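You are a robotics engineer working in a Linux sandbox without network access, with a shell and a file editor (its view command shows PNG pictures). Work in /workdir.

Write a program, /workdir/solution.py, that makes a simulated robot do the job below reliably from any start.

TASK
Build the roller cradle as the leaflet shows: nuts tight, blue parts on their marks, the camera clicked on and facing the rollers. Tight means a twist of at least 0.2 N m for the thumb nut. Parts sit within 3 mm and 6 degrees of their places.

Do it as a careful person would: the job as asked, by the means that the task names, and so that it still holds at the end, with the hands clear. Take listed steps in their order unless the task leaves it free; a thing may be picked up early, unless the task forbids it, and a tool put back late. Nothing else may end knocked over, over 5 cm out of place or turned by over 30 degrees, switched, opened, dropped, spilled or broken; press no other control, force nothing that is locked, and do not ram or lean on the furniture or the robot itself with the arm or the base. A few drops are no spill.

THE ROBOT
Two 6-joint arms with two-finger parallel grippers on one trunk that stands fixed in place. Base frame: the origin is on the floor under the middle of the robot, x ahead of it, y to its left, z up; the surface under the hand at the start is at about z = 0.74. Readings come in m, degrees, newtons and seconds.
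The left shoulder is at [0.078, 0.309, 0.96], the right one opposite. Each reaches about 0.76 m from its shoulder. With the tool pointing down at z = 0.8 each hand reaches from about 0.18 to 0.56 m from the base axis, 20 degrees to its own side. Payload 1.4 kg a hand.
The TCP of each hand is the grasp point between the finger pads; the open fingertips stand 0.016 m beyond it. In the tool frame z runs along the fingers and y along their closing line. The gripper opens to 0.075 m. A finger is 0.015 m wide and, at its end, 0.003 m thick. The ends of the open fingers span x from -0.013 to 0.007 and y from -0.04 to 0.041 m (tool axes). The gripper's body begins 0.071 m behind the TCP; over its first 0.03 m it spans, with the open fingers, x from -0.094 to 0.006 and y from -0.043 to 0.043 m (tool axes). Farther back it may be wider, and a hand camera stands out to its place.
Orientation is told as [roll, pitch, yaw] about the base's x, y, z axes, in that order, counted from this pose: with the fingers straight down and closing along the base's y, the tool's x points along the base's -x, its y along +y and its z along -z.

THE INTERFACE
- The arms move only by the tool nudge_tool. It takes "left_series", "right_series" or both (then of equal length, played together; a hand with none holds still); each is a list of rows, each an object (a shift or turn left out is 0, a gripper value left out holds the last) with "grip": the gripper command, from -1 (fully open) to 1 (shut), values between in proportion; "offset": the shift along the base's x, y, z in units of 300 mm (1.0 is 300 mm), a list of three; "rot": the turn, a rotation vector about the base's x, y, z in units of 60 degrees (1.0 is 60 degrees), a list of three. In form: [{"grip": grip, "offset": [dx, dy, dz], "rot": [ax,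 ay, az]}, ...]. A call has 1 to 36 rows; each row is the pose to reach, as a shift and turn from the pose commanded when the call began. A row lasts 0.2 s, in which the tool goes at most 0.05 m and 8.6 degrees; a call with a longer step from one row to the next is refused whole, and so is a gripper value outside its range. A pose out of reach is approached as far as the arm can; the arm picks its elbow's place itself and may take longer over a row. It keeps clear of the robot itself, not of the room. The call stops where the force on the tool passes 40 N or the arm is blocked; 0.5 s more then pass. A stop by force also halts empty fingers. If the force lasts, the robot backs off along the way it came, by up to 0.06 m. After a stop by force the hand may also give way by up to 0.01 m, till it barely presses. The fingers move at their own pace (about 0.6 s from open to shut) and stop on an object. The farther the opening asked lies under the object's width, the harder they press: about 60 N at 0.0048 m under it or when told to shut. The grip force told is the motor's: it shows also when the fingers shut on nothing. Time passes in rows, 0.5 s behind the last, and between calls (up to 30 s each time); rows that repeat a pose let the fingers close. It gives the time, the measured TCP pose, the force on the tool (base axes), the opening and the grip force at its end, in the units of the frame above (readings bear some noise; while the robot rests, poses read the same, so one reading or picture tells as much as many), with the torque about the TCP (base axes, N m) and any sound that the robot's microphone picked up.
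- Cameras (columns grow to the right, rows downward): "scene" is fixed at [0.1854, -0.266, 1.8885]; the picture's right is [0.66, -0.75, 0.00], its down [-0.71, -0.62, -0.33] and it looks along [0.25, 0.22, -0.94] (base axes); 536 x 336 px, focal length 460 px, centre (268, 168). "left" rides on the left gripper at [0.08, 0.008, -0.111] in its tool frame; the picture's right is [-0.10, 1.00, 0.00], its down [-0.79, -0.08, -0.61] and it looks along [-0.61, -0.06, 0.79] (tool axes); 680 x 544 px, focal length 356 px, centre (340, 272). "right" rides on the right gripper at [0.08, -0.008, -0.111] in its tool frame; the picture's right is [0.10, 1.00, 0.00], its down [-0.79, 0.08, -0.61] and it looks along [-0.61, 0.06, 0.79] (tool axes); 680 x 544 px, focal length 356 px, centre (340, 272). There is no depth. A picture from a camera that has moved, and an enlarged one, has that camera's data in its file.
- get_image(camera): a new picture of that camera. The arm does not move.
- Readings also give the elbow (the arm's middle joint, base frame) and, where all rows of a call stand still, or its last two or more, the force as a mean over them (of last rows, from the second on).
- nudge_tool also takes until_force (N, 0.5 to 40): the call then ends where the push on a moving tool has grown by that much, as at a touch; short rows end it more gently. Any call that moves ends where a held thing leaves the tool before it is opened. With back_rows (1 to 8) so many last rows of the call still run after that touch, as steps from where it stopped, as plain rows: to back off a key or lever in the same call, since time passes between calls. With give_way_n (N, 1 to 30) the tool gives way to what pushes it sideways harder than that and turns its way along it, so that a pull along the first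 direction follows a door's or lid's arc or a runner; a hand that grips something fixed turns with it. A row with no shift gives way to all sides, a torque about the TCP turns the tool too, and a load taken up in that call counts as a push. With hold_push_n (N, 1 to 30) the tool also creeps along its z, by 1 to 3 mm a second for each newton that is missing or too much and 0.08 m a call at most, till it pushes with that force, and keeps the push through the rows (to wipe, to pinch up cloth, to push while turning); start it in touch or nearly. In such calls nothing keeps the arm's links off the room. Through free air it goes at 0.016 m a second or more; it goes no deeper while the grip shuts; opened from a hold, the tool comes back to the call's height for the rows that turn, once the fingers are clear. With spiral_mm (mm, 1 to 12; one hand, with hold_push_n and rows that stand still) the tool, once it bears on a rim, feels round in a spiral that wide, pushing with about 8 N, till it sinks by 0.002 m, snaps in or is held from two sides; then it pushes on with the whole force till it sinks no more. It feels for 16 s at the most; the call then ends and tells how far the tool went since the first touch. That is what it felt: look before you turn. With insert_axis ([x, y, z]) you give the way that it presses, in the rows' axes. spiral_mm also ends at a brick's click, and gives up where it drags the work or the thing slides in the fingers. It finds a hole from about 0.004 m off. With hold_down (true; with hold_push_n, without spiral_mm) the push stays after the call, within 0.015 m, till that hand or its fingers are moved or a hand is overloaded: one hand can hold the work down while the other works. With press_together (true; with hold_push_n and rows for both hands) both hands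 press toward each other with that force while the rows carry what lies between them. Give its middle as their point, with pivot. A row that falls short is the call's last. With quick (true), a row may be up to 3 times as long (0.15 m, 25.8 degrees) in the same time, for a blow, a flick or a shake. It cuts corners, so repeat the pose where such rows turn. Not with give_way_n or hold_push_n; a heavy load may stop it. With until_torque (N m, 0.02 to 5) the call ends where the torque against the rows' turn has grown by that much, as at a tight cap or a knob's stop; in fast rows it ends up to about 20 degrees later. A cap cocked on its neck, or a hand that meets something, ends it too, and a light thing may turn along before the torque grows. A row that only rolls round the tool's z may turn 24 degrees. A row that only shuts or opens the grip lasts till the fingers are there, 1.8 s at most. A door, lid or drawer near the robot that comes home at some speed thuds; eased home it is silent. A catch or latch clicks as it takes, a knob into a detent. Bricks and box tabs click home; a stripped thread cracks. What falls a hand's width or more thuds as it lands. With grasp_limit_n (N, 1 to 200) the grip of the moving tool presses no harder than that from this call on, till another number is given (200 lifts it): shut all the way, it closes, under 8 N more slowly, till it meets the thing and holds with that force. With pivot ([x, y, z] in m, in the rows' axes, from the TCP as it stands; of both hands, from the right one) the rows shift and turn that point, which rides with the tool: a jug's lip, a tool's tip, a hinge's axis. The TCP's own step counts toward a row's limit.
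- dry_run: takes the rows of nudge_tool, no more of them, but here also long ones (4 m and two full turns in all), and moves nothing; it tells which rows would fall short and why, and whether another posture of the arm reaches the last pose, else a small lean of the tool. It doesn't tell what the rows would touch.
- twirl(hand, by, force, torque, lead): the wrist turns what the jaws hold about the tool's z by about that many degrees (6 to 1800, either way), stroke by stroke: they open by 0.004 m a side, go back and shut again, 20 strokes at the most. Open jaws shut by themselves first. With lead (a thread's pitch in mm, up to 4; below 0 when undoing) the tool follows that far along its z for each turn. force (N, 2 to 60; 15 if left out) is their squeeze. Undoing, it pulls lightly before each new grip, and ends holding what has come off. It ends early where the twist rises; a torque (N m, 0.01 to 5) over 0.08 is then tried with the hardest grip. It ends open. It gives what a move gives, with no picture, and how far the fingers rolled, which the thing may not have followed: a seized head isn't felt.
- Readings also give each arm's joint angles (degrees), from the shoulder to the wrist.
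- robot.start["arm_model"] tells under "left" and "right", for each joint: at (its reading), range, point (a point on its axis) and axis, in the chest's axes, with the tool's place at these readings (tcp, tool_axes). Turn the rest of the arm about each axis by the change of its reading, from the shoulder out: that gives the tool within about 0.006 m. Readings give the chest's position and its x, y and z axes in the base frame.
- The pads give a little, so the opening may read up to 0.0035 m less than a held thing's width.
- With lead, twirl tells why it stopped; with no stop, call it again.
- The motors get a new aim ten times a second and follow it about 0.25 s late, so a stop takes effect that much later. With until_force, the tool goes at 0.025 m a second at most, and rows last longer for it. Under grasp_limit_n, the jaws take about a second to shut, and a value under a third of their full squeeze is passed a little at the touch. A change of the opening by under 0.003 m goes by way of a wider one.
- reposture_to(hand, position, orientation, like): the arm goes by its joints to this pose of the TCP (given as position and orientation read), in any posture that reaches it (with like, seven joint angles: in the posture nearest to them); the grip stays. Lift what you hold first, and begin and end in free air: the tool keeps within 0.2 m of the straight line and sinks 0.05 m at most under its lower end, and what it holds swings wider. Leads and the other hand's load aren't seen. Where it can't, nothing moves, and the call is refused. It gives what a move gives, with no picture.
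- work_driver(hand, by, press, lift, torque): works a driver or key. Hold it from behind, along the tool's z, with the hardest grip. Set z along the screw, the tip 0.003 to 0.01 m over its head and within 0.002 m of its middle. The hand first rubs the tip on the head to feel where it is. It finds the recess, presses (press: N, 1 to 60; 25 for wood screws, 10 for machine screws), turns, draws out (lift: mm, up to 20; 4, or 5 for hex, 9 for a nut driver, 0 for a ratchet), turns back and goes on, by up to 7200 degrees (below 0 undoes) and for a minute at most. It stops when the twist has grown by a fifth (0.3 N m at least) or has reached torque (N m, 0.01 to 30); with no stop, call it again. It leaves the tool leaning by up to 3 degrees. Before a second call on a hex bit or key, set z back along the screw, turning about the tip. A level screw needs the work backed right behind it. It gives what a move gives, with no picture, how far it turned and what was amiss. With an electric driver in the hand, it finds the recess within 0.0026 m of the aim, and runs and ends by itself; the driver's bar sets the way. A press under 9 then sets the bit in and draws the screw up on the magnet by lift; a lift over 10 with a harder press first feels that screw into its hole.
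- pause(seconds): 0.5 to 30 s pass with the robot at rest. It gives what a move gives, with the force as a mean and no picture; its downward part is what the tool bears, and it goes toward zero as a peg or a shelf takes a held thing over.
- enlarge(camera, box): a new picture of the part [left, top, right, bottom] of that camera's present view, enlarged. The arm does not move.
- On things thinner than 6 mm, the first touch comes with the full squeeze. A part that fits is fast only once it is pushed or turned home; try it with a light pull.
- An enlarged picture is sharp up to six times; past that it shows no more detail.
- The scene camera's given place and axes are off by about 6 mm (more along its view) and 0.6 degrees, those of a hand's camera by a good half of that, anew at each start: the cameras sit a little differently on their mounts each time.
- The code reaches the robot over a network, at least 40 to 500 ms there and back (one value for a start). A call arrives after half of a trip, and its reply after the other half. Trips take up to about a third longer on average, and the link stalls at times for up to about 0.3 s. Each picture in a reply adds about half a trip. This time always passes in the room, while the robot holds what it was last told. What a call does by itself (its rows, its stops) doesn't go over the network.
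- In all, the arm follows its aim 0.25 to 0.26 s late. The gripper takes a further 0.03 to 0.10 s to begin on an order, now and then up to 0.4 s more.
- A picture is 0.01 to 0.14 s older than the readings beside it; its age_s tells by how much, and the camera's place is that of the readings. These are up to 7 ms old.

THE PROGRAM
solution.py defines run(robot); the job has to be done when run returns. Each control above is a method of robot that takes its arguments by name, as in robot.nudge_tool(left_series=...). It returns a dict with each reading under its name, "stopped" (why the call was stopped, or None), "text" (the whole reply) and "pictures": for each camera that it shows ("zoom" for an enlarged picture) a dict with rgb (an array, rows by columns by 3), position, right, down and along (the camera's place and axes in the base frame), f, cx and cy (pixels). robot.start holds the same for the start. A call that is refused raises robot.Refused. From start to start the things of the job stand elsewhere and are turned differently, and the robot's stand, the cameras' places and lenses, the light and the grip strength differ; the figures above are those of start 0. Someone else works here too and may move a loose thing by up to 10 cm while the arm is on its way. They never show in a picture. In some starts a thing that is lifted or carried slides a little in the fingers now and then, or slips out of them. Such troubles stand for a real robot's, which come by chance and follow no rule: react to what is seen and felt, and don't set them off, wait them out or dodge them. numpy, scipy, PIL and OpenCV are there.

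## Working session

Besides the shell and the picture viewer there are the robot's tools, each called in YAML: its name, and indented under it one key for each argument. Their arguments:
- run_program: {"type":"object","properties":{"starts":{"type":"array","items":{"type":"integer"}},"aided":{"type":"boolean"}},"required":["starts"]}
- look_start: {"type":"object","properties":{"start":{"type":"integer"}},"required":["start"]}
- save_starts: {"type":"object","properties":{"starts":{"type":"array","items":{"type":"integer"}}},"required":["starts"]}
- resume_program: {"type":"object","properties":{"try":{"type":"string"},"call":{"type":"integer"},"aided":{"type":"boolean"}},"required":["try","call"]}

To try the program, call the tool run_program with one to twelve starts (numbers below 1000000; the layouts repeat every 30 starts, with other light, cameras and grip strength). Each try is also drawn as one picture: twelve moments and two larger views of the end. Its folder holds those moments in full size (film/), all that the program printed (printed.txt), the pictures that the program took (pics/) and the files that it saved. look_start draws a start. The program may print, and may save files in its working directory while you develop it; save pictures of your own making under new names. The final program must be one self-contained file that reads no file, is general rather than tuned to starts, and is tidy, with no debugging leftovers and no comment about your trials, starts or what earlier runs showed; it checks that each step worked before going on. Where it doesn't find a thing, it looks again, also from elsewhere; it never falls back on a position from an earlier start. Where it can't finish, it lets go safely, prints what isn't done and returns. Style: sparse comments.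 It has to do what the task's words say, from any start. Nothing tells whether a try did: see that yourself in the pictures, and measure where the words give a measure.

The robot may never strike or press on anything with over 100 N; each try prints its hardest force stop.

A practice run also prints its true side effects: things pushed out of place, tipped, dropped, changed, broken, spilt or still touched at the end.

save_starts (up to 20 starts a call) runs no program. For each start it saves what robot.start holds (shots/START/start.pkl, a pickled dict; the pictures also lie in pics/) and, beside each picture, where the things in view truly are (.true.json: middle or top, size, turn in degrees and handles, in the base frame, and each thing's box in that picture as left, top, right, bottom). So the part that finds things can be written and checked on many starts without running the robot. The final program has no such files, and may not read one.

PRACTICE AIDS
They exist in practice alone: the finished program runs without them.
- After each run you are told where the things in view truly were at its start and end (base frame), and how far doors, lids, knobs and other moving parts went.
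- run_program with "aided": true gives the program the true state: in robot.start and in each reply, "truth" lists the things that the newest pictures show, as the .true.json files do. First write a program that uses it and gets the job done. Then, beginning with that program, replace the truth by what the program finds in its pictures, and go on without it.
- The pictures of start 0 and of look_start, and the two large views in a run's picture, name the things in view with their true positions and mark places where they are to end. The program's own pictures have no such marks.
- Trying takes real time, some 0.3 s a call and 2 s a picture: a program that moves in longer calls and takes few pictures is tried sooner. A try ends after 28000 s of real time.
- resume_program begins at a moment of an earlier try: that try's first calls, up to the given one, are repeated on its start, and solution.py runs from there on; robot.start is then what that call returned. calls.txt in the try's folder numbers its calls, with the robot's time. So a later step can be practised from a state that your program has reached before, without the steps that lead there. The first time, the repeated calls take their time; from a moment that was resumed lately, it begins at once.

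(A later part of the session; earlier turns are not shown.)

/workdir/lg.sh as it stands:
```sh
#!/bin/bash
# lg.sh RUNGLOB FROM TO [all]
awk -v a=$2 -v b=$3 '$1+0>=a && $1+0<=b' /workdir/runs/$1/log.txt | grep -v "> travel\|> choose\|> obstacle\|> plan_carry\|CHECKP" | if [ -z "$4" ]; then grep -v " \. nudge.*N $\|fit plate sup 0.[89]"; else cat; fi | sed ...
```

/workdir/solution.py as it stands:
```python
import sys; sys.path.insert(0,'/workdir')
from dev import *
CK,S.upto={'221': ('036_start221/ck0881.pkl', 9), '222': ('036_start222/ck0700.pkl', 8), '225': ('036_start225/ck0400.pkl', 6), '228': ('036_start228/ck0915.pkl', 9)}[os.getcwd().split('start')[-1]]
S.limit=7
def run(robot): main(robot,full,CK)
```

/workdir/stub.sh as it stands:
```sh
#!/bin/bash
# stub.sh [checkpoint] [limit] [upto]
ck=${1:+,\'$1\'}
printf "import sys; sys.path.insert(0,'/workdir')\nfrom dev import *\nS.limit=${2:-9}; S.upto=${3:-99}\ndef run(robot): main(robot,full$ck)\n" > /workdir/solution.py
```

resume_program:
  try: "036_start221"
  call: 881

```text
start 221: the program ran to its end; ended at 1986 s after 77 calls; force stops 0; side effects: none; picture: runs/040_start221/film.png
truly, at the start (base frame, m): cradle bracket middle [0.603, 0.26, 0.76], turned -81.0 degrees; cradle bracket middle [0.401, 0.25, 0.76], turned -174.0 degrees; cradle bracket middle [0.507, -0.433, 0.76], turned -82.0 degrees; cradle bracket middle [0.655, -0.361, 0.76], turned 71.0 degrees; cradle rail middle [0.398, -0.036, 0.75], turned -113.0 degrees; roller saddle middle [0.334, 0.315, 0.767], turned -3.0 degrees; roller middle [0.394, -0.275, 0.77], turned -117.0 degrees; roller middle [0.438, -0.298, 0.77], turned -117.0 degrees; roller saddle middle [0.684, 0.331, 0.767], turned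 -159.0 degrees; roller middle [0.482, -0.321, 0.77], turned -117.0 degrees; roller middle [0.527, -0.344, 0.77], turned -117.0 degrees; end stop middle [0.384, 0.491, 0.79], turned 17.0 degrees; camera post middle [0.653, -0.285, 0.788], turned 58.0 degrees; thumb nut middle [0.547, 0.392, 0.778], turned 73.0 degrees; thumb nut middle [0.401, 0.403, 0.766], turned 51.0 degrees; thumb nut middle [0.559, -0.088, 0.778], turned -54.0 degrees
truly, at the end (base frame, m): cradle bracket middle [0.58, 0.095, 0.772], turned -90.0 degrees; cradle bracket middle [0.52, 0.095, 0.772], turned 89.0 degrees; cradle bracket middle [0.581, -0.095, 0.772], turned -90.0 degrees; cradle bracket middle [0.519, -0.095, 0.772], turned 91.0 degrees; cradle rail middle [0.55, 0.001, 0.762], turned -90.0 degrees; roller middle [0.394, -0.275, 0.77], turned -117.0 degrees; roller middle [0.438, -0.298, 0.77], turned -117.0 degrees; roller saddle middle [0.684, 0.331, 0.767], turned -159.0 degrees; roller middle [0.482, -0.321, 0.77], turned -117.0 degrees; roller middle [0.527, -0.344, 0.77], turned -117.0 degrees; end stop middle [0.384, 0.491, 0.79], turned 17.0 degrees; camera post middle [0.653, -0.285, 0.788], turned 58.0 degrees; thumb nut middle [0.586, 0.108, 0.783], turned 44.0 degrees; thumb nut middle [0.514, 0.108, 0.783], turned 16.0 degrees; thumb nut middle [0.586, -0.108, 0.783], turned -170.0 degrees; thumb nut middle [0.514, -0.108, 0.783], turned -70.0 degrees
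dev.Enough
[] calls 958 pics 21 t 1986 real 130 cpu 10 MB 183
```

```bash
cd /workdir; rm -rf /tmp/src_1400; cp -r src /tmp/src_1400; ./stub.sh "" 8 8; sed -i "s/^S.limit/S.drops=3; S.late=1.5; S.p={'bracket':.09,'thumb nut':.16}; S.limit/" solution.py; cat solution.py; df -h /workdir | tail -1
```

```text
import sys; sys.path.insert(0,'/workdir')
from dev import *
S.drops=3; S.late=1.5; S.p={'bracket':.09,'thumb nut':.16}; S.limit=8; S.upto=8
def run(robot): main(robot,full)
/dev/vda        252G   29G   53G  36% /
```

run_program:
  starts: [231,232,233,234,235,236,238,239,240,241]

```text
start 231: the program ran to its end; ended at 1759 s after 859 calls; force stops 0; side effects: none; picture: runs/041_start231/film.png
truly, at the start (base frame, m): cradle bracket middle [0.403, 0.425, 0.76], turned 126.0 degrees; cradle bracket middle [0.631, 0.323, 0.76], turned 156.0 degrees; cradle bracket middle [0.631, 0.026, 0.76], turned -34.0 degrees; cradle bracket middle [0.757, -0.295, 0.76], turned -16.0 degrees; cradle rail middle [0.325, 0.119, 0.75], turned -95.0 degrees; roller saddle middle [0.409, 0.539, 0.767], turned -64.0 degrees; roller middle [0.451, -0.353, 0.77], turned -79.0 degrees; roller middle [0.5, -0.343, 0.77], turned -79.0 degrees; roller saddle middle [0.702, 0.46, 0.767], turned 66.0 degrees; roller middle [0.549, -0.334, 0.77], turned -79.0 degrees; roller middle [0.598, -0.324, 0.77], turned -79.0 degrees; end stop middle [0.559, 0.288, 0.79], turned 31.0 degrees; camera post middle [0.45, -0.171, 0.788], turned 82.0 degrees; thumb nut middle [0.549, 0.161, 0.778], turned 176.0 degrees; thumb nut middle [0.638, 0.248, 0.766], turned 48.0 degrees; thumb nut middle [0.313, 0.381, 0.766], turned 124.0 degrees
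truly, at the end (base frame, m): cradle bracket middle [0.531, 0.145, 0.772], turned -90.0 degrees; cradle bracket middle [0.469, 0.145, 0.772], turned 89.0 degrees; cradle bracket middle [0.53, -0.045, 0.772], turned -91.0 degrees; cradle bracket middle [0.469, -0.045, 0.772], turned 91.0 degrees; cradle rail middle [0.325, 0.119, 0.75], turned -95.0 degrees; roller saddle middle [0.409, 0.539, 0.767], turned -64.0 degrees; roller middle [0.451, -0.353, 0.77], turned -79.0 degrees; roller middle [0.5, -0.343, 0.77], turned -79.0 degrees; roller saddle middle [0.702, 0.46, 0.767], turned 66.0 degrees; roller middle [0.549, -0.334, 0.77], turned -79.0 degrees; roller middle [0.598, -0.324, 0.77], turned -79.0 degrees; end stop middle [0.559, 0.288, 0.79], turned 31.0 degrees; thumb nut middle [0.464, -0.058, 0.783], turned 56.0 degrees; thumb nut middle [0.536, -0.058, 0.783], turned 58.0 degrees; thumb nut middle [0.536, 0.158, 0.783], turned 154.0 degrees; thumb nut middle [0.464, 0.158, 0.783], turned 39.0 degrees
dev.Enough
['83 the bracket is not where it was', '101 DROP bracket', '117 DROP bracket', '293 the bracket is not in its place', '409 DROP thumb nut'] calls 859 pics 162 t 1759 real 2128 cpu 226 MB 567

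start 232: the program ran to its end; ended at 1373 s after 673 calls; force stops 0; side effects: none; picture: runs/041_start232/film.png
truly, at the start (base frame, m): cradle bracket middle [0.286, 0.014, 0.76], turned 92.0 degrees; cradle bracket middle [0.327, 0.313, 0.76], turned 42.0 degrees; cradle bracket middle [0.548, -0.275, 0.76], turned 159.0 degrees; cradle bracket middle [0.258, -0.345, 0.76], turned -151.0 degrees; cradle rail middle [0.342, -0.071, 0.75], turned -92.0 degrees; roller saddle middle [0.568, 0.089, 0.767], turned 21.0 degrees; roller middle [0.423, -0.358, 0.77], turned -97.0 degrees; roller middle [0.473, -0.364, 0.77], turned -97.0 degrees; roller saddle middle [0.231, 0.248, 0.767], turned 41.0 degrees; roller middle [0.523, -0.371, 0.77], turned -97.0 degrees; roller middle [0.572, -0.377, 0.77], turned -97.0 degrees; end stop middle [0.452, 0.254, 0.79], turned -103.0 degrees; camera post middle [0.564, -0.172, 0.788], turned -166.0 degrees; thumb nut middle [0.28, 0.38, 0.766], turned -104.0 degrees; thumb nut middle [0.502, 0.48, 0.766], turned -96.0 degrees; thumb nut middle [0.465, 0.147, 0.778], turned -67.0 degrees
truly, at the end (base frame, m): cradle bracket middle [0.419, 0.095, 0.772], turned 89.0 degrees; cradle bracket middle [0.481, 0.095, 0.772], turned -90.0 degrees; cradle bracket middle [0.419, -0.095, 0.772], turned 90.0 degrees; cradle bracket middle [0.48, -0.095, 0.772], turned -90.0 degrees; cradle rail middle [0.342, -0.071, 0.75], turned -92.0 degrees; roller saddle middle [0.568, 0.089, 0.767], turned 21.0 degrees; roller middle [0.423, -0.358, 0.77], turned -97.0 degrees; roller middle [0.473, -0.364, 0.77], turned -97.0 degrees; roller saddle middle [0.231, 0.248, 0.767], turned 41.0 degrees; roller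 middle [0.523, -0.371, 0.77], turned -97.0 degrees; roller middle [0.572, -0.377, 0.77], turned -97.0 degrees; end stop middle [0.452, 0.254, 0.79], turned -103.0 degrees; camera post middle [0.564, -0.172, 0.788], turned -166.0 degrees; thumb nut middle [0.414, -0.108, 0.783], turned -53.0 degrees; thumb nut middle [0.486, 0.108, 0.783], turned -162.0 degrees; thumb nut middle [0.414, 0.108, 0.783], turned -106.0 degrees
dev.Enough
['133 DROP bracket', '167 DROP bracket', '281 DROP thumb nut'] calls 673 pics 127 t 1372 real 1481 cpu 112 MB 265

start 233: the program ran to its end; ended at 1912 s after 793 calls; force stops 0; side effects: none; picture: runs/041_start233/film.png
truly, at the start (base frame, m): cradle bracket middle [0.495, 0.066, 0.76], turned 168.0 degrees; cradle bracket middle [0.288, 0.443, 0.76], turned 59.0 degrees; cradle bracket middle [0.465, -0.385, 0.76], turned 57.0 degrees; cradle bracket middle [0.576, -0.4, 0.76], turned -177.0 degrees; cradle rail middle [0.282, -0.141, 0.75], turned -84.0 degrees; roller saddle middle [0.539, 0.231, 0.767], turned 22.0 degrees; roller middle [0.358, -0.508, 0.77], turned -96.0 degrees; roller middle [0.408, -0.514, 0.77], turned -96.0 degrees; roller saddle middle [0.453, 0.163, 0.767], turned 70.0 degrees; roller middle [0.458, -0.519, 0.77], turned -96.0 degrees; roller middle [0.507, -0.524, 0.77], turned -96.0 degrees; end stop middle [0.308, 0.116, 0.79], turned -23.0 degrees; camera post middle [0.283, -0.334, 0.788], turned 166.0 degrees; thumb nut middle [0.429, 0.315, 0.778], turned -27.0 degrees; thumb nut middle [0.287, 0.188, 0.766], turned -53.0 degrees; thumb nut middle [0.376, 0.123, 0.766], turned 8.0 degrees
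truly, at the end (base frame, m): cradle bracket middle [0.369, -0.005, 0.772], turned 90.0 degrees; cradle bracket middle [0.43, -0.005, 0.772], turned -90.0 degrees; cradle bracket middle [0.369, -0.195, 0.772], turned 90.0 degrees; cradle bracket middle [0.43, -0.194, 0.772], turned -92.0 degrees; cradle rail middle [0.282, -0.141, 0.75], turned -84.0 degrees; roller saddle middle [0.539, 0.231, 0.767], turned 22.0 degrees; roller middle [0.358, -0.508, 0.77], turned -96.0 degrees; roller middle [0.408, -0.514, 0.77], turned -96.0 degrees; roller saddle middle [0.453, 0.163, 0.767], turned 70.0 degrees; roller middle [0.458, -0.519, 0.77], turned -96.0 degrees; roller middle [0.507, -0.524, 0.77], turned -96.0 degrees; end stop middle [0.308, 0.116, 0.79], turned -23.0 degrees; thumb nut middle [0.436, 0.008, 0.783], turned -69.0 degrees; thumb nut middle [0.364, 0.008, 0.783], turned -178.0 degrees; thumb nut middle [0.436, -0.208, 0.783], turned 8.0 degrees; thumb nut middle [0.364, -0.208, 0.783], turned 130.0 degrees
dev.Enough
['339 DROP thumb nut', '364 DROP thumb nut', '526 DROP thumb nut'] calls 793 pics 160 t 1911 real 2306 cpu 390 MB 385

start 234: the program ran to its end; ended at 1660 s after 827 calls; force stops 0; side effects: none; picture: runs/041_start234/film.png
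truly, at the start (base frame, m): cradle bracket middle [0.62, -0.123, 0.76], turned 124.0 degrees; cradle bracket middle [0.623, -0.029, 0.76], turned -56.0 degrees; cradle bracket middle [0.69, -0.379, 0.76], turned -58.0 degrees; cradle bracket middle [0.409, -0.634, 0.76], turned 85.0 degrees; cradle rail middle [0.368, -0.119, 0.75], turned -87.0 degrees; roller saddle middle [0.327, 0.301, 0.767], turned -67.0 degrees; roller middle [0.347, -0.448, 0.77], turned -64.0 degrees; roller middle [0.392, -0.426, 0.77], turned -64.0 degrees; roller saddle middle [0.302, 0.132, 0.767], turned -169.0 degrees; roller middle [0.437, -0.404, 0.77], turned -64.0 degrees; roller middle [0.482, -0.381, 0.77], turned -64.0 degrees; end stop middle [0.574, 0.094, 0.79], turned 45.0 degrees; camera post middle [0.295, -0.11, 0.788], turned 169.0 degrees; thumb nut middle [0.407, -0.031, 0.752], turned 104.0 degrees; thumb nut middle [0.515, 0.346, 0.766], turned -32.0 degrees; thumb nut middle [0.683, 0.193, 0.766], turned -111.0 degrees
truly, at the end (base frame, m): cradle bracket middle [0.469, -0.245, 0.772], turned 90.0 degrees; cradle bracket middle [0.531, -0.055, 0.772], turned -90.0 degrees; cradle bracket middle [0.53, -0.245, 0.772], turned -91.0 degrees; cradle bracket middle [0.469, -0.055, 0.772], turned 89.0 degrees; cradle rail middle [0.365, -0.119, 0.75], turned -88.0 degrees; roller saddle middle [0.327, 0.301, 0.767], turned -67.0 degrees; roller saddle middle [0.302, 0.132, 0.767], turned -169.0 degrees; roller middle [0.437, -0.404, 0.77], turned -64.0 degrees; roller middle [0.482, -0.381, 0.77], turned -64.0 degrees; end stop middle [0.574, 0.094, 0.79], turned 45.0 degrees; camera post middle [0.295, -0.11, 0.788], turned 169.0 degrees; thumb nut middle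 [0.464, -0.042, 0.783], turned 11.0 degrees; thumb nut middle [0.536, -0.258, 0.783], turned -98.0 degrees; thumb nut middle [0.464, -0.258, 0.783], turned 11.0 degrees; thumb nut middle [0.536, -0.042, 0.783], turned 44.0 degrees; camera middle [0.306, -0.25, 0.755], turned 39.0 degrees
dev.Enough
['193 the thumb nut is not where it was', '208 DROP thumb nut', '377 DROP thumb nut', '417 DROP thumb nut', '684 the thumb nut needs another grasp'] calls 827 pics 164 t 1660 real 1931 cpu 159 MB 555

start 235: the program ran to its end; ended at 1491 s after 603 calls; force stops 0; side effects: none; picture: runs/041_start235/film.png
truly, at the start (base frame, m): cradle bracket middle [0.305, 0.038, 0.76], turned -119.0 degrees; cradle bracket middle [0.434, 0.46, 0.76], turned -18.0 degrees; cradle bracket middle [0.676, -0.323, 0.76], turned 112.0 degrees; cradle bracket middle [0.621, -0.169, 0.76], turned 87.0 degrees; cradle rail middle [0.386, -0.045, 0.75], turned 84.0 degrees; roller saddle middle [0.448, 0.218, 0.767], turned -136.0 degrees; roller middle [0.528, -0.409, 0.77], turned -110.0 degrees; roller middle [0.576, -0.426, 0.77], turned -110.0 degrees; roller saddle middle [0.404, 0.33, 0.767], turned 91.0 degrees; roller middle [0.623, -0.443, 0.77], turned -110.0 degrees; roller middle [0.67, -0.46, 0.77], turned -110.0 degrees; end stop middle [0.285, 0.286, 0.79], turned -8.0 degrees; camera post middle [0.467, -0.32, 0.788], turned 176.0 degrees; thumb nut middle [0.662, 0.233, 0.766], turned -148.0 degrees; thumb nut middle [0.535, 0.22, 0.766], turned 71.0 degrees; thumb nut middle [0.472, -0.068, 0.778], turned -102.0 degrees
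truly, at the end (base frame, m): cradle bracket middle [0.53, -0.145, 0.772], turned -89.0 degrees; cradle bracket middle [0.531, 0.045, 0.772], turned -89.0 degrees; cradle bracket middle [0.469, -0.145, 0.772], turned 90.0 degrees; cradle bracket middle [0.469, 0.045, 0.772], turned 90.0 degrees; cradle rail middle [0.386, -0.045, 0.75], turned 84.0 degrees; roller saddle middle [0.448, 0.218, 0.767], turned -136.0 degrees; roller middle [0.528, -0.409, 0.77], turned -110.0 degrees; roller middle [0.576, -0.426, 0.77], turned -110.0 degrees; roller saddle middle [0.404, 0.33, 0.767], turned 91.0 degrees; roller middle [0.623, -0.443, 0.77], turned -110.0 degrees; roller middle [0.67, -0.46, 0.77], turned -110.0 degrees; end stop middle [0.285, 0.286, 0.79], turned -8.0 degrees; camera post middle [0.467, -0.32, 0.788], turned 176.0 degrees; thumb nut middle [0.662, 0.233, 0.766], turned -148.0 degrees; thumb nut middle [0.535, 0.22, 0.766], turned 71.0 degrees; thumb nut middle [0.526, -0.154, 0.768], turned 146.0 degrees
dev.Enough
['53 the bracket is not where it was', '110 DROP bracket', '147 the bracket lies the other way round', '453 DROP thumb nut', '481 DROP thumb nut', '564 the thumb nut is not gripped', '581 the thumb nut is not gripped', '591 the thumb nut is not gripped', '603 the thumb nut is not gripped'] calls 603 pics 162 t 1491 real 2037 cpu 585 MB 465

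start 236: the program ran to its end; ended at 1647 s after 842 calls; force stops 0; side effects: none; picture: runs/041_start236/film.png
truly, at the start (base frame, m): cradle bracket middle [0.546, -0.033, 0.76], turned -108.0 degrees; cradle bracket middle [0.291, -0.212, 0.76], turned 89.0 degrees; cradle bracket middle [0.55, -0.187, 0.76], turned -30.0 degrees; cradle bracket middle [0.262, -0.412, 0.76], turned -24.0 degrees; cradle rail middle [0.338, -0.233, 0.75], turned -89.0 degrees; roller saddle middle [0.396, 0.162, 0.767], turned 11.0 degrees; roller middle [0.517, -0.485, 0.77], turned -104.0 degrees; roller middle [0.565, -0.498, 0.77], turned -104.0 degrees; roller saddle middle [0.257, 0.263, 0.767], turned 80.0 degrees; roller middle [0.614, -0.51, 0.77], turned -104.0 degrees; roller middle [0.662, -0.523, 0.77], turned -104.0 degrees; end stop middle [0.342, 0.073, 0.79], turned -162.0 degrees; camera post middle [0.419, -0.545, 0.788], turned -69.0 degrees; thumb nut middle [0.286, 0.164, 0.766], turned 36.0 degrees; thumb nut middle [0.529, 0.077, 0.766], turned -14.0 degrees; thumb nut middle [0.341, 0.191, 0.766], turned 145.0 degrees
truly, at the end (base frame, m): cradle bracket middle [0.48, -0.055, 0.772], turned -90.0 degrees; cradle bracket middle [0.481, -0.245, 0.772], turned -89.0 degrees; cradle bracket middle [0.42, -0.245, 0.772], turned 90.0 degrees; cradle bracket middle [0.419, -0.055, 0.772], turned 90.0 degrees; cradle rail middle [0.338, -0.233, 0.75], turned -89.0 degrees; roller saddle middle [0.396, 0.162, 0.767], turned 11.0 degrees; roller middle [0.517, -0.485, 0.77], turned -104.0 degrees; roller middle [0.565, -0.498, 0.77], turned -104.0 degrees; roller saddle middle [0.257, 0.263, 0.767], turned 80.0 degrees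; roller middle [0.614, -0.51, 0.77], turned -104.0 degrees; roller middle [0.662, -0.523, 0.77], turned -104.0 degrees; end stop middle [0.342, 0.073, 0.79], turned -162.0 degrees; camera post middle [0.419, -0.545, 0.788], turned -69.0 degrees; thumb nut middle [0.486, -0.258, 0.783], turned -174.0 degrees; thumb nut middle [0.414, -0.042, 0.783], turned -37.0 degrees; thumb nut middle [0.414, -0.258, 0.783], turned 98.0 degrees
dev.Enough
['129 DROP bracket', '270 DROP bracket', '308 DROP bracket', '322 the bracket lies the other way round'] calls 842 pics 168 t 1646 real 1945 cpu 206 MB 494

start 238: the program ran to its end; ended at 1814 s after 863 calls; force stops 0; side effects: none; picture: runs/041_start238/film.png
truly, at the start (base frame, m): cradle bracket middle [0.556, -0.091, 0.76], turned -103.0 degrees; cradle bracket middle [0.739, 0.142, 0.76], turned 61.0 degrees; cradle bracket middle [0.581, -0.3, 0.76], turned 100.0 degrees; cradle bracket middle [0.494, -0.356, 0.76], turned 151.0 degrees; cradle rail middle [0.322, -0.098, 0.75], turned 88.0 degrees; roller saddle middle [0.318, 0.099, 0.767], turned 66.0 degrees; roller middle [0.392, -0.49, 0.77], turned -100.0 degrees; roller middle [0.441, -0.499, 0.77], turned -100.0 degrees; roller saddle middle [0.358, 0.388, 0.767], turned -65.0 degrees; roller middle [0.49, -0.508, 0.77], turned -100.0 degrees; roller middle [0.539, -0.517, 0.77], turned -100.0 degrees; end stop middle [0.39, 0.27, 0.79], turned 104.0 degrees; camera post middle [0.259, 0.009, 0.788], turned 56.0 degrees; thumb nut middle [0.32, 0.16, 0.766], turned -167.0 degrees; thumb nut middle [0.313, 0.206, 0.766], turned -70.0 degrees; thumb nut middle [0.539, 0.08, 0.766], turned 74.0 degrees
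truly, at the end (base frame, m): cradle bracket middle [0.481, -0.195, 0.772], turned -90.0 degrees; cradle bracket middle [0.419, -0.195, 0.772], turned 90.0 degrees; cradle bracket middle [0.42, -0.005, 0.772], turned 89.0 degrees; cradle bracket middle [0.481, -0.005, 0.772], turned -92.0 degrees; cradle rail middle [0.322, -0.098, 0.75], turned 88.0 degrees; roller saddle middle [0.318, 0.099, 0.767], turned 66.0 degrees; roller middle [0.392, -0.49, 0.77], turned -100.0 degrees; roller middle [0.441, -0.499, 0.77], turned -100.0 degrees; roller saddle middle [0.358, 0.388, 0.767], turned -65.0 degrees; roller middle [0.49, -0.508, 0.77], turned -100.0 degrees; roller middle [0.539, -0.517, 0.77], turned -100.0 degrees; end stop middle [0.39, 0.27, 0.79], turned 104.0 degrees; camera post middle [0.259, 0.009, 0.788], turned 56.0 degrees; thumb nut middle [0.486, -0.208, 0.783], turned -34.0 degrees; thumb nut middle [0.486, 0.008, 0.783], turned -16.0 degrees; thumb nut middle [0.414, -0.208, 0.783], turned -123.0 degrees
dev.Enough
['145 DROP bracket', '305 DROP thumb nut', '322 DROP thumb nut'] calls 863 pics 156 t 1813 real 1983 cpu 167 MB 544

start 239: the program ran to its end; ended at 1549 s after 822 calls; force stops 0; side effects: none; picture: runs/041_start239/film.png
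truly, at the start (base frame, m): cradle bracket middle [0.335, 0.19, 0.76], turned 94.0 degrees; cradle bracket middle [0.501, 0.474, 0.76], turned 117.0 degrees; cradle bracket middle [0.294, -0.367, 0.76], turned -80.0 degrees; cradle bracket middle [0.415, -0.441, 0.76], turned 94.0 degrees; cradle rail middle [0.387, -0.121, 0.75], turned -83.0 degrees; roller saddle middle [0.306, 0.276, 0.767], turned 151.0 degrees; roller middle [0.52, -0.409, 0.77], turned -109.0 degrees; roller middle [0.567, -0.426, 0.77], turned -109.0 degrees; roller saddle middle [0.587, 0.075, 0.767], turned -46.0 degrees; roller middle [0.614, -0.442, 0.77], turned -109.0 degrees; roller middle [0.662, -0.459, 0.77], turned -109.0 degrees; end stop middle [0.386, 0.291, 0.79], turned 115.0 degrees; camera post middle [0.616, -0.177, 0.788], turned 20.0 degrees; thumb nut middle [0.677, 0.342, 0.766], turned -135.0 degrees; thumb nut middle [0.414, 0.126, 0.752], turned -16.0 degrees; thumb nut middle [0.419, 0.442, 0.766], turned -44.0 degrees
truly, at the end (base frame, m): cradle bracket middle [0.47, 0.045, 0.772], turned 89.0 degrees; cradle bracket middle [0.531, 0.045, 0.772], turned -90.0 degrees; cradle bracket middle [0.469, -0.145, 0.772], turned 90.0 degrees; cradle bracket middle [0.531, -0.145, 0.772], turned -90.0 degrees; cradle rail middle [0.387, -0.121, 0.75], turned -83.0 degrees; roller saddle middle [0.306, 0.276, 0.767], turned 151.0 degrees; roller middle [0.52, -0.409, 0.77], turned -109.0 degrees; roller middle [0.567, -0.426, 0.77], turned -109.0 degrees; roller saddle middle [0.383, -0.343, 0.767], turned -180.0 degrees; roller middle [0.614, -0.442, 0.77], turned -109.0 degrees; roller middle [0.662, -0.459, 0.77], turned -109.0 degrees; end stop middle [0.386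, 0.291, 0.79], turned 115.0 degrees; camera post middle [0.616, -0.177, 0.788], turned 20.0 degrees; thumb nut middle [0.536, -0.158, 0.783], turned -171.0 degrees; thumb nut middle [0.464, -0.158, 0.783], turned -79.0 degrees; thumb nut middle [0.464, 0.058, 0.783], turned -28.0 degrees
dev.Enough
['369 DROP thumb nut', '389 DROP thumb nut', '420 the thumb nut is not where it was', '444 DROP thumb nut'] calls 822 pics 143 t 1549 real 1757 cpu 157 MB 411

start 240: the program ran to its end; ended at 2160 s after 1077 calls; force stops 0; side effects: none; picture: runs/041_start240/film.png
truly, at the start (base frame, m): cradle bracket middle [0.374, 0.243, 0.76], turned 165.0 degrees; cradle bracket middle [0.455, 0.122, 0.76], turned -167.0 degrees; cradle bracket middle [0.66, -0.14, 0.76], turned 124.0 degrees; cradle bracket middle [0.723, -0.384, 0.76], turned -15.0 degrees; cradle rail middle [0.376, -0.254, 0.75], turned -105.0 degrees; roller saddle middle [0.526, 0.314, 0.767], turned 177.0 degrees; roller middle [0.465, -0.401, 0.77], turned -94.0 degrees; roller middle [0.515, -0.404, 0.77], turned -94.0 degrees; roller saddle middle [0.359, 0.127, 0.767], turned -143.0 degrees; roller middle [0.565, -0.408, 0.77], turned -94.0 degrees; roller middle [0.615, -0.411, 0.77], turned -94.0 degrees; end stop middle [0.36, 0.009, 0.79], turned -26.0 degrees; camera post middle [0.545, -0.313, 0.788], turned 77.0 degrees; thumb nut middle [0.579, 0.386, 0.766], turned -156.0 degrees; thumb nut middle [0.564, 0.053, 0.778], turned 176.0 degrees; thumb nut middle [0.674, 0.088, 0.766], turned 94.0 degrees
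truly, at the end (base frame, m): cradle bracket middle [0.58, -0.005, 0.772], turned -90.0 degrees; cradle bracket middle [0.58, -0.195, 0.772], turned -90.0 degrees; cradle bracket middle [0.52, -0.195, 0.772], turned 90.0 degrees; cradle bracket middle [0.519, -0.005, 0.772], turned 90.0 degrees; cradle rail middle [0.376, -0.254, 0.75], turned -105.0 degrees; roller saddle middle [0.526, 0.314, 0.767], turned 177.0 degrees; roller middle [0.465, -0.401, 0.77], turned -94.0 degrees; roller middle [0.515, -0.404, 0.77], turned -94.0 degrees; roller saddle middle [0.359, 0.127, 0.767], turned -143.0 degrees; roller middle [0.565, -0.408, 0.77], turned -94.0 degrees; roller middle [0.615, -0.411, 0.77], turned -94.0 degrees; end stop middle [0.36, 0.009, 0.79], turned -26.0 degrees; camera post middle [0.545, -0.313, 0.788], turned 77.0 degrees; thumb nut middle [0.586, 0.008, 0.783], turned 54.0 degrees; thumb nut middle [0.514, -0.208, 0.783], turned 88.0 degrees; thumb nut middle [0.586, -0.208, 0.783], turned 27.0 degrees
dev.Enough
['254 DROP thumb nut', '281 no free way for the hand', '291 the thumb nut is not where it was', '296 the thumb nut is not where it was', '502 DROP thumb nut', '525 DROP thumb nut'] calls 1077 pics 189 t 2160 real 2343 cpu 214 MB 427

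start 241: the program ran to its end; ended at 1383 s after 804 calls; force stops 0; side effects: vc nut1 is still touched; picture: runs/041_start241/film.png
truly, at the start (base frame, m): cradle bracket middle [0.435, 0.041, 0.76], turned -104.0 degrees; cradle bracket middle [0.583, 0.169, 0.76], turned -148.0 degrees; cradle bracket middle [0.561, -0.356, 0.76], turned -148.0 degrees; cradle bracket middle [0.633, -0.321, 0.76], turned -102.0 degrees; cradle rail middle [0.338, -0.166, 0.75], turned -98.0 degrees; roller saddle middle [0.69, 0.052, 0.767], turned 57.0 degrees; roller middle [0.433, -0.459, 0.77], turned -126.0 degrees; roller middle [0.473, -0.488, 0.77], turned -126.0 degrees; roller saddle middle [0.443, 0.125, 0.767], turned 159.0 degrees; roller middle [0.514, -0.518, 0.77], turned -126.0 degrees; roller middle [0.554, -0.548, 0.77], turned -126.0 degrees; end stop middle [0.479, 0.203, 0.79], turned -173.0 degrees; camera post middle [0.372, -0.383, 0.788], turned 20.0 degrees; thumb nut middle [0.693, 0.356, 0.766], turned -1.0 degrees; thumb nut middle [0.4, 0.318, 0.766], turned 58.0 degrees; thumb nut middle [0.543, -0.134, 0.778], turned -161.0 degrees
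truly, at the end (base frame, m): cradle bracket middle [0.58, -0.195, 0.772], turned -90.0 degrees; cradle bracket middle [0.519, -0.195, 0.772], turned 90.0 degrees; cradle bracket middle [0.519, -0.005, 0.772], turned 90.0 degrees; cradle bracket middle [0.581, -0.005, 0.772], turned -90.0 degrees; cradle rail middle [0.338, -0.166, 0.75], turned -98.0 degrees; roller saddle middle [0.69, 0.052, 0.767], turned 57.0 degrees; roller middle [0.433, -0.459, 0.77], turned -126.0 degrees; roller middle [0.473, -0.488, 0.77], turned -126.0 degrees; roller middle [0.514, -0.518, 0.77], turned -126.0 degrees; roller middle [0.554, -0.548, 0.77], turned -126.0 degrees; end stop middle [0.479, 0.203, 0.79], turned -173.0 degrees; camera post middle [0.372, -0.383, 0.788], turned 20.0 degrees; thumb nut middle [0.592, 0.008, 0.795], turned 56.0 degrees; thumb nut middle [0.399, -0.274, 0.752], turned 37.0 degrees; thumb nut middle [0.36, 0.06, 0.766], turned 79.0 degrees; camera middle [0.694, -0.563, 0.755], turned -105.0 degrees
dev.Enough
['114 DROP thumb nut', '138 DROP bracket', '152 the bracket lies the other way round', '228 DROP bracket', '359 the bracket does not go in', '379 the bracket lies the other way round', '643 the thumb nut does not go in', '659 the thumb nut needs another grasp', '804 the thumb nut does not go in'] calls 804 pics 191 t 1383 real 1732 cpu 215 MB 473
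```

```bash
cd /workdir; grep -n '> advance\|BUILT\|TROUBLE' runs/041_start241/log.txt | sed 's/  */ /g' | cut -c1-110 | tail -24; ./lg.sh 041_start241 500 575 | cut -c1-150 | grep -v 'fit [bsrce]' | head -70
```

```text
341: 152 322.4 TROUBLE the bracket lies the other way round
348: 153 325.3 > advance <at bracket [95 30]>
397: 178 386.3 > advance <at bracket [95 30]>
470: 214 439.1 BUILT <at bracket [95 30]> [0.2 0.6 -0.2 0.0 -0.2 -0.2]
472: 214 439.1 > advance <at bracket [-95 -30]>
511: 231 491.3 TROUBLE injected
562: 252 537.4 > advance <at bracket [-95 -30]>
824: 359 678.2 TROUBLE the bracket does not go in
865: 373 706.0 > advance <at bracket [-95 -30]>
886: 379 717.2 TROUBLE the bracket lies the other way round
893: 380 720.0 > advance <at bracket [-95 -30]>
943: 400 777.8 > advance <at bracket [-95 -30]>
995: 421 837.7 > advance <at bracket [-95 -30]>
1076: 461 895.3 BUILT <at bracket [-95 -30]> [-0.2 -0.8 0.1 -1.7 -0.1 -0.0]
1078: 461 895.3 > advance <at bracket [95 -30]>
1124: 485 942.5 > advance <at bracket [95 -30]>
1189: 516 996.3 BUILT <at bracket [95 -30]> [-0.3 0.1 -0.4 1.1 0.1 0.1]
1191: 516 996.3 > advance <at thumb nut [-108 36]>
1391: 643 1158.3 TROUBLE the thumb nut does not go in
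1431: 657 1184.9 > advance <at thumb nut [-108 36]>
1441: 659 1193.5 TROUBLE the thumb nut needs another grasp
1448: 660 1196.4 > advance <at thumb nut [-108 36]>
1487: 679 1229.7 > advance <at thumb nut [-108 36]>
1680: 804 1383.2 TROUBLE the thumb nut does not go in
 500 977.3 > insert right <at bracket [95 -30]> 0
 500 977.3 > align right 0.02
 505 983.0 settle 4 [1.5 -1.7 -8.7 0.2 0.1 -0.3] -> [0.4 -0.2 -0.0 0.2 0.1 -0.0] 
 508 986.3 settle 2 [0.1 -0.0 -6.8 0.3 0.3 0.1] -> [-0.5 0.2 0.6 0.2 0.2 0.0] 
 510 988.8 settle 2 [-0.5 0.2 -7.4 0.2 0.2 0.0] -> [-0.3 -0.1 1.4 0.2 -0.2 -0.0] 
 511 990.2 settle 1 [-0.3 -0.1 -3.6 0.2 -0.2 -0.0] -> [-0.5 -0.3 -0.7 0.1 0.1 -0.1] 
 511 990.2 > press right
 512 991.7 < press 0.0001014 
 512 991.7 > let_go right 0.066
 515 996.3 > accept right <bracket [515 -193 772]> <at bracket [95 -30]>
 516 996.3 BUILT <at bracket [95 -30]> [-0.3 0.1 -0.4 1.1 0.1 0.1]
 516 996.3 > advance <at thumb nut [-108 36]>
 516 996.3 < choose <thumb nut [690 358 765]> 
 516 996.3 < plan_carry <carry left 9.4 w26 o42 lean 50 to [582 9 756]> 
 516 996.3 > pick <thumb nut [690 358 765]> <carry left 9.4 w26 o42 lean 50 to [582 9 756]>
 518 1005.7 . repos l 0 [98.2 524.9 1029.1] F [-1 -1 -1] Tz 0.04 gap 19.9 0N 
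 520 1012.2 fit nut sup 0.92 seen 73 d [-1.5 0.4 -0.0 0.1 -0.1 -2.1] x2 0
 520 1012.2 fit nut sup 0.94 seen 70 d [-2.2 0.7 0.1 -0.1 -0.1 -0.6] x2 1
 522 1015.4 settle 1 [-0.2 -2.3 -5.6 -0.0 0.1 -0.2] -> [1.0 -0.1 1.8 0.0 -0.4 0.0] 
 524 1017.0 fit nut sup 0.82 seen 76 d [-1.1 1.0 0.3 -0.0 -0.8 -1.1] x2 4
 528 1022.4 settle 4 [-3.0 0.2 -7.7 -0.1 -0.1 0.0] -> [0.5 -0.3 0.0 -0.2 -0.0 -0.2] 
 531 1026.1 fit nut sup 0.94 seen 66 d [0.2 -0.3 -0.1 -0.2 -0.7 -0.4] x2 0
 531 1026.1 > seat left <at thumb nut [-108 36]>
 531 1026.1 > bring left 0.025
 533 1032.1 fit nut sup 0.88 seen 62 d [-0.4 -0.1 0.1 0.2 0.7 0.3] x2 0
 534 1034.6 > insert left <at thumb nut [-108 36]> 0.0072
 534 1034.6 > align left 0.016
 535 1034.6 fit nut sup 0.84 seen 57 d [-0.3 -0.0 0.0 -0.1 -0.6 0.9] x2 1
 540 1041.3 . repos l 0 [585.4 13.7 815.4] F [-1 1 0] Tz 0.00 gap 25.5 52N 
 541 1042.6 settle 6 [1.8 -0.8 -10.8 0.1 0.4 0.0] -> [0.4 -0.2 0.4 -0.3 0.2 -0.1] 
 542 1042.6 fit nut sup 0.84 seen 44 d [-1.1 -0.2 0.1 0.1 0.5 0.5] x2 1
 543 1044.3 settle 1 [1.1 -0.1 0.3 -0.3 -0.3 -0.1] -> [0.3 -0.1 0.3 -0.3 -0.1 -0.1] 
 544 1044.3 fit nut sup 0.83 seen 44 d [-1.4 -0.3 0.2 -0.2 0.5 0.3] x2 1
 545 1046.0 settle 1 [2.1 -0.1 0.1 -0.2 -0.6 -0.1] -> [0.5 -0.4 1.0 -0.3 -0.3 -0.0] 
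 546 1046.0 fit nut sup 0.84 seen 43 d [-0.0 0.0 0.0 0.1 -0.0 0.2] x2 0
 551 1052.5 settle 5 [1.1 -0.5 1.6 -0.4 -0.3 -0.0] -> [0.6 -0.5 1.8 -0.2 0.1 -0.1] 
 552 1052.5 fit nut sup 0.84 seen 43 d [-0.4 -0.1 0.1 -0.0 0.1 0.1] x2 0
 556 1057.7 settle 4 [0.6 -0.1 -6.2 -0.1 0.0 -0.1] -> [-3.7 1.8 -3.9 0.2 0.9 0.0] FAIL
 556 1057.7 > press left
 557 1059.3 < press 0.003493 
 558 1060.6 > align left 0.016
 559 1060.6 fit nut sup 0.85 seen 43 d [-0.2 -0.1 0.0 -0.0 0.1 -0.0] x2 0
 564 1067.6 settle 5 [-3.1 2.1 2.7 0.3 0.7 -0.0] -> [0.5 -0.2 1.9 0.0 0.1 -0.2] 
 565 1067.6 fit nut sup 0.84 seen 42 d [0.0 0.0 -0.0 0.0 0.0 -0.0] x2 0
 567 1070.6 settle 2 [0.6 -0.2 2.2 -0.0 0.1 -0.2] -> [0.6 -0.4 1.2 -0.0 0.1 -0.2] 
 568 1070.6 fit nut sup 0.84 seen 43 d [-0.1 -0.0 0.0 -0.1 0.0 0.0] x2 0
 570 1073.5 settle 2 [0.9 -0.4 1.6 0.0 0.0 -0.2] -> [0.5 0.5 1.3 0.2 0.2 0.0] 
 571 1073.5 fit nut sup 0.85 seen 43 d [-0.2 -0.0 0.0 0.0 0.0 0.0] x2 0
 575 1079.0 settle 4 [0.6 0.6 -6.0 0.2 0.2 0.0] -> [-1.4 1.0 -3.8 0.3 0.7 -0.1] FAIL
 575 1079.0 > press left
```

```bash
cd /workdir; ./lg.sh 041_start241 530 645 | cut -c1-220 | head -120
```

```text
 531 1026.1 fit nut sup 0.94 seen 66 d [0.2 -0.3 -0.1 -0.2 -0.7 -0.4] x2 0
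 531 1026.1 > seat left <at thumb nut [-108 36]>
 531 1026.1 > bring left 0.025
 533 1032.1 fit nut sup 0.88 seen 62 d [-0.4 -0.1 0.1 0.2 0.7 0.3] x2 0
 534 1034.6 > insert left <at thumb nut [-108 36]> 0.0072
 534 1034.6 > align left 0.016
 535 1034.6 fit nut sup 0.84 seen 57 d [-0.3 -0.0 0.0 -0.1 -0.6 0.9] x2 1
 540 1041.3 . repos l 0 [585.4 13.7 815.4] F [-1 1 0] Tz 0.00 gap 25.5 52N 
 541 1042.6 settle 6 [1.8 -0.8 -10.8 0.1 0.4 0.0] -> [0.4 -0.2 0.4 -0.3 0.2 -0.1] 
 542 1042.6 fit nut sup 0.84 seen 44 d [-1.1 -0.2 0.1 0.1 0.5 0.5] x2 1
 543 1044.3 settle 1 [1.1 -0.1 0.3 -0.3 -0.3 -0.1] -> [0.3 -0.1 0.3 -0.3 -0.1 -0.1] 
 544 1044.3 fit nut sup 0.83 seen 44 d [-1.4 -0.3 0.2 -0.2 0.5 0.3] x2 1
 545 1046.0 settle 1 [2.1 -0.1 0.1 -0.2 -0.6 -0.1] -> [0.5 -0.4 1.0 -0.3 -0.3 -0.0] 
 546 1046.0 fit nut sup 0.84 seen 43 d [-0.0 0.0 0.0 0.1 -0.0 0.2] x2 0
 551 1052.5 settle 5 [1.1 -0.5 1.6 -0.4 -0.3 -0.0] -> [0.6 -0.5 1.8 -0.2 0.1 -0.1] 
 552 1052.5 fit nut sup 0.84 seen 43 d [-0.4 -0.1 0.1 -0.0 0.1 0.1] x2 0
 556 1057.7 settle 4 [0.6 -0.1 -6.2 -0.1 0.0 -0.1] -> [-3.7 1.8 -3.9 0.2 0.9 0.0] FAIL
 556 1057.7 > press left
 557 1059.3 < press 0.003493 
 558 1060.6 > align left 0.016
 559 1060.6 fit nut sup 0.85 seen 43 d [-0.2 -0.1 0.0 -0.0 0.1 -0.0] x2 0
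 564 1067.6 settle 5 [-3.1 2.1 2.7 0.3 0.7 -0.0] -> [0.5 -0.2 1.9 0.0 0.1 -0.2] 
 565 1067.6 fit nut sup 0.84 seen 42 d [0.0 0.0 -0.0 0.0 0.0 -0.0] x2 0
 567 1070.6 settle 2 [0.6 -0.2 2.2 -0.0 0.1 -0.2] -> [0.6 -0.4 1.2 -0.0 0.1 -0.2] 
 568 1070.6 fit nut sup 0.84 seen 43 d [-0.1 -0.0 0.0 -0.1 0.0 0.0] x2 0
 570 1073.5 settle 2 [0.9 -0.4 1.6 0.0 0.0 -0.2] -> [0.5 0.5 1.3 0.2 0.2 0.0] 
 571 1073.5 fit nut sup 0.85 seen 43 d [-0.2 -0.0 0.0 0.0 0.0 0.0] x2 0
 575 1079.0 settle 4 [0.6 0.6 -6.0 0.2 0.2 0.0] -> [-1.4 1.0 -3.8 0.3 0.7 -0.1] FAIL
 575 1079.0 > press left
 576 1080.5 < press 0.002798 
 577 1081.9 > align left 0.016
 578 1081.9 fit nut sup 0.85 seen 41 d [-0.0 -0.0 0.0 0.0 0.1 -0.1] x2 0
 581 1086.2 settle 3 [0.5 -0.2 2.8 0.0 0.0 -0.1] -> [0.0 -0.4 -1.1 -0.3 0.2 0.0] 
 582 1086.2 fit nut sup 0.82 seen 45 d [-0.1 0.0 0.0 -0.2 -0.0 -0.3] x2 0
 586 1091.7 settle 4 [0.2 -0.7 -8.0 -0.1 0.2 0.0] -> [-2.2 0.8 -3.4 0.3 0.7 -0.2] FAIL
 586 1091.7 > press left
 587 1093.3 < press 0.003057 
 588 1095.0 > align left 0.016
 589 1095.0 fit nut sup 0.85 seen 42 d [-0.1 -0.1 0.0 0.1 0.1 -0.0] x2 0
 596 1103.8 settle 7 [-1.0 0.3 2.7 -0.0 0.4 -0.1] -> [-0.1 -0.8 1.0 -0.4 0.4 -0.2] 
 597 1103.8 fit nut sup 0.83 seen 43 d [0.2 0.1 -0.0 -0.2 -0.1 -0.3] x2 0
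 601 1109.2 settle 4 [-0.7 -1.2 0.9 -0.2 0.5 -0.2] -> [0.5 -0.3 0.5 0.1 0.1 -0.1] 
 602 1109.2 fit nut sup 0.82 seen 44 d [0.1 -0.0 -0.0 0.2 0.0 -0.0] x2 0
 606 1114.6 settle 4 [1.0 -0.7 1.3 -0.1 0.0 -0.0] -> [0.2 0.2 1.4 0.1 0.3 0.1] 
 607 1114.6 fit nut sup 0.86 seen 43 d [-0.2 -0.0 0.0 0.0 0.1 -0.0] x2 0
 611 1120.0 settle 4 [0.3 0.7 -6.4 0.1 0.2 0.1] -> [-2.2 0.9 -4.2 0.3 0.7 -0.3] FAIL
 611 1120.0 > press left
 612 1121.5 < press 0.003534 
 613 1122.9 > align left 0.016
 614 1122.9 fit nut sup 0.85 seen 42 d [0.3 0.1 -0.0 -0.1 -0.0 -0.0] x2 0
 622 1133.6 settle 8 [-1.8 1.3 2.7 0.4 0.7 -0.1] -> [0.6 -0.4 0.0 -0.2 -0.0 -0.0] 
 623 1133.6 fit nut sup 0.83 seen 45 d [-0.1 -0.0 0.0 -0.0 0.0 -0.1] x2 0
 627 1139.0 settle 4 [0.4 -0.5 -7.5 -0.2 -0.0 -0.0] -> [-3.0 0.9 -3.8 0.3 1.0 -0.1] FAIL
 627 1139.0 > press left
 628 1140.6 < press 0.00299 
 629 1142.3 > align left 0.016
 630 1142.3 fit nut sup 0.85 seen 41 d [0.1 0.0 -0.0 0.1 0.1 0.0] x2 0
 636 1150.1 settle 6 [-0.7 -0.1 2.8 -0.0 0.3 -0.1] -> [0.5 -0.3 1.6 -0.1 0.2 0.0] 
 637 1150.1 fit nut sup 0.86 seen 43 d [-0.0 -0.0 0.0 0.1 0.0 -0.0] x2 0
 641 1155.3 settle 4 [0.3 -0.3 -5.4 -0.1 0.2 0.0] -> [-2.3 1.0 -4.4 0.0 0.6 -0.0] FAIL
 641 1155.3 > press left
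 642 1156.9 < press 0.00347 
 643 1158.3 TROUBLE the thumb nut does not go in
 643 1158.3 PRINT Trying again: the thumb nut does not go in.
 643 1158.3 > recover
 644 1160.5 > set_down left
 644 1160.5 > bring left 0.015
```

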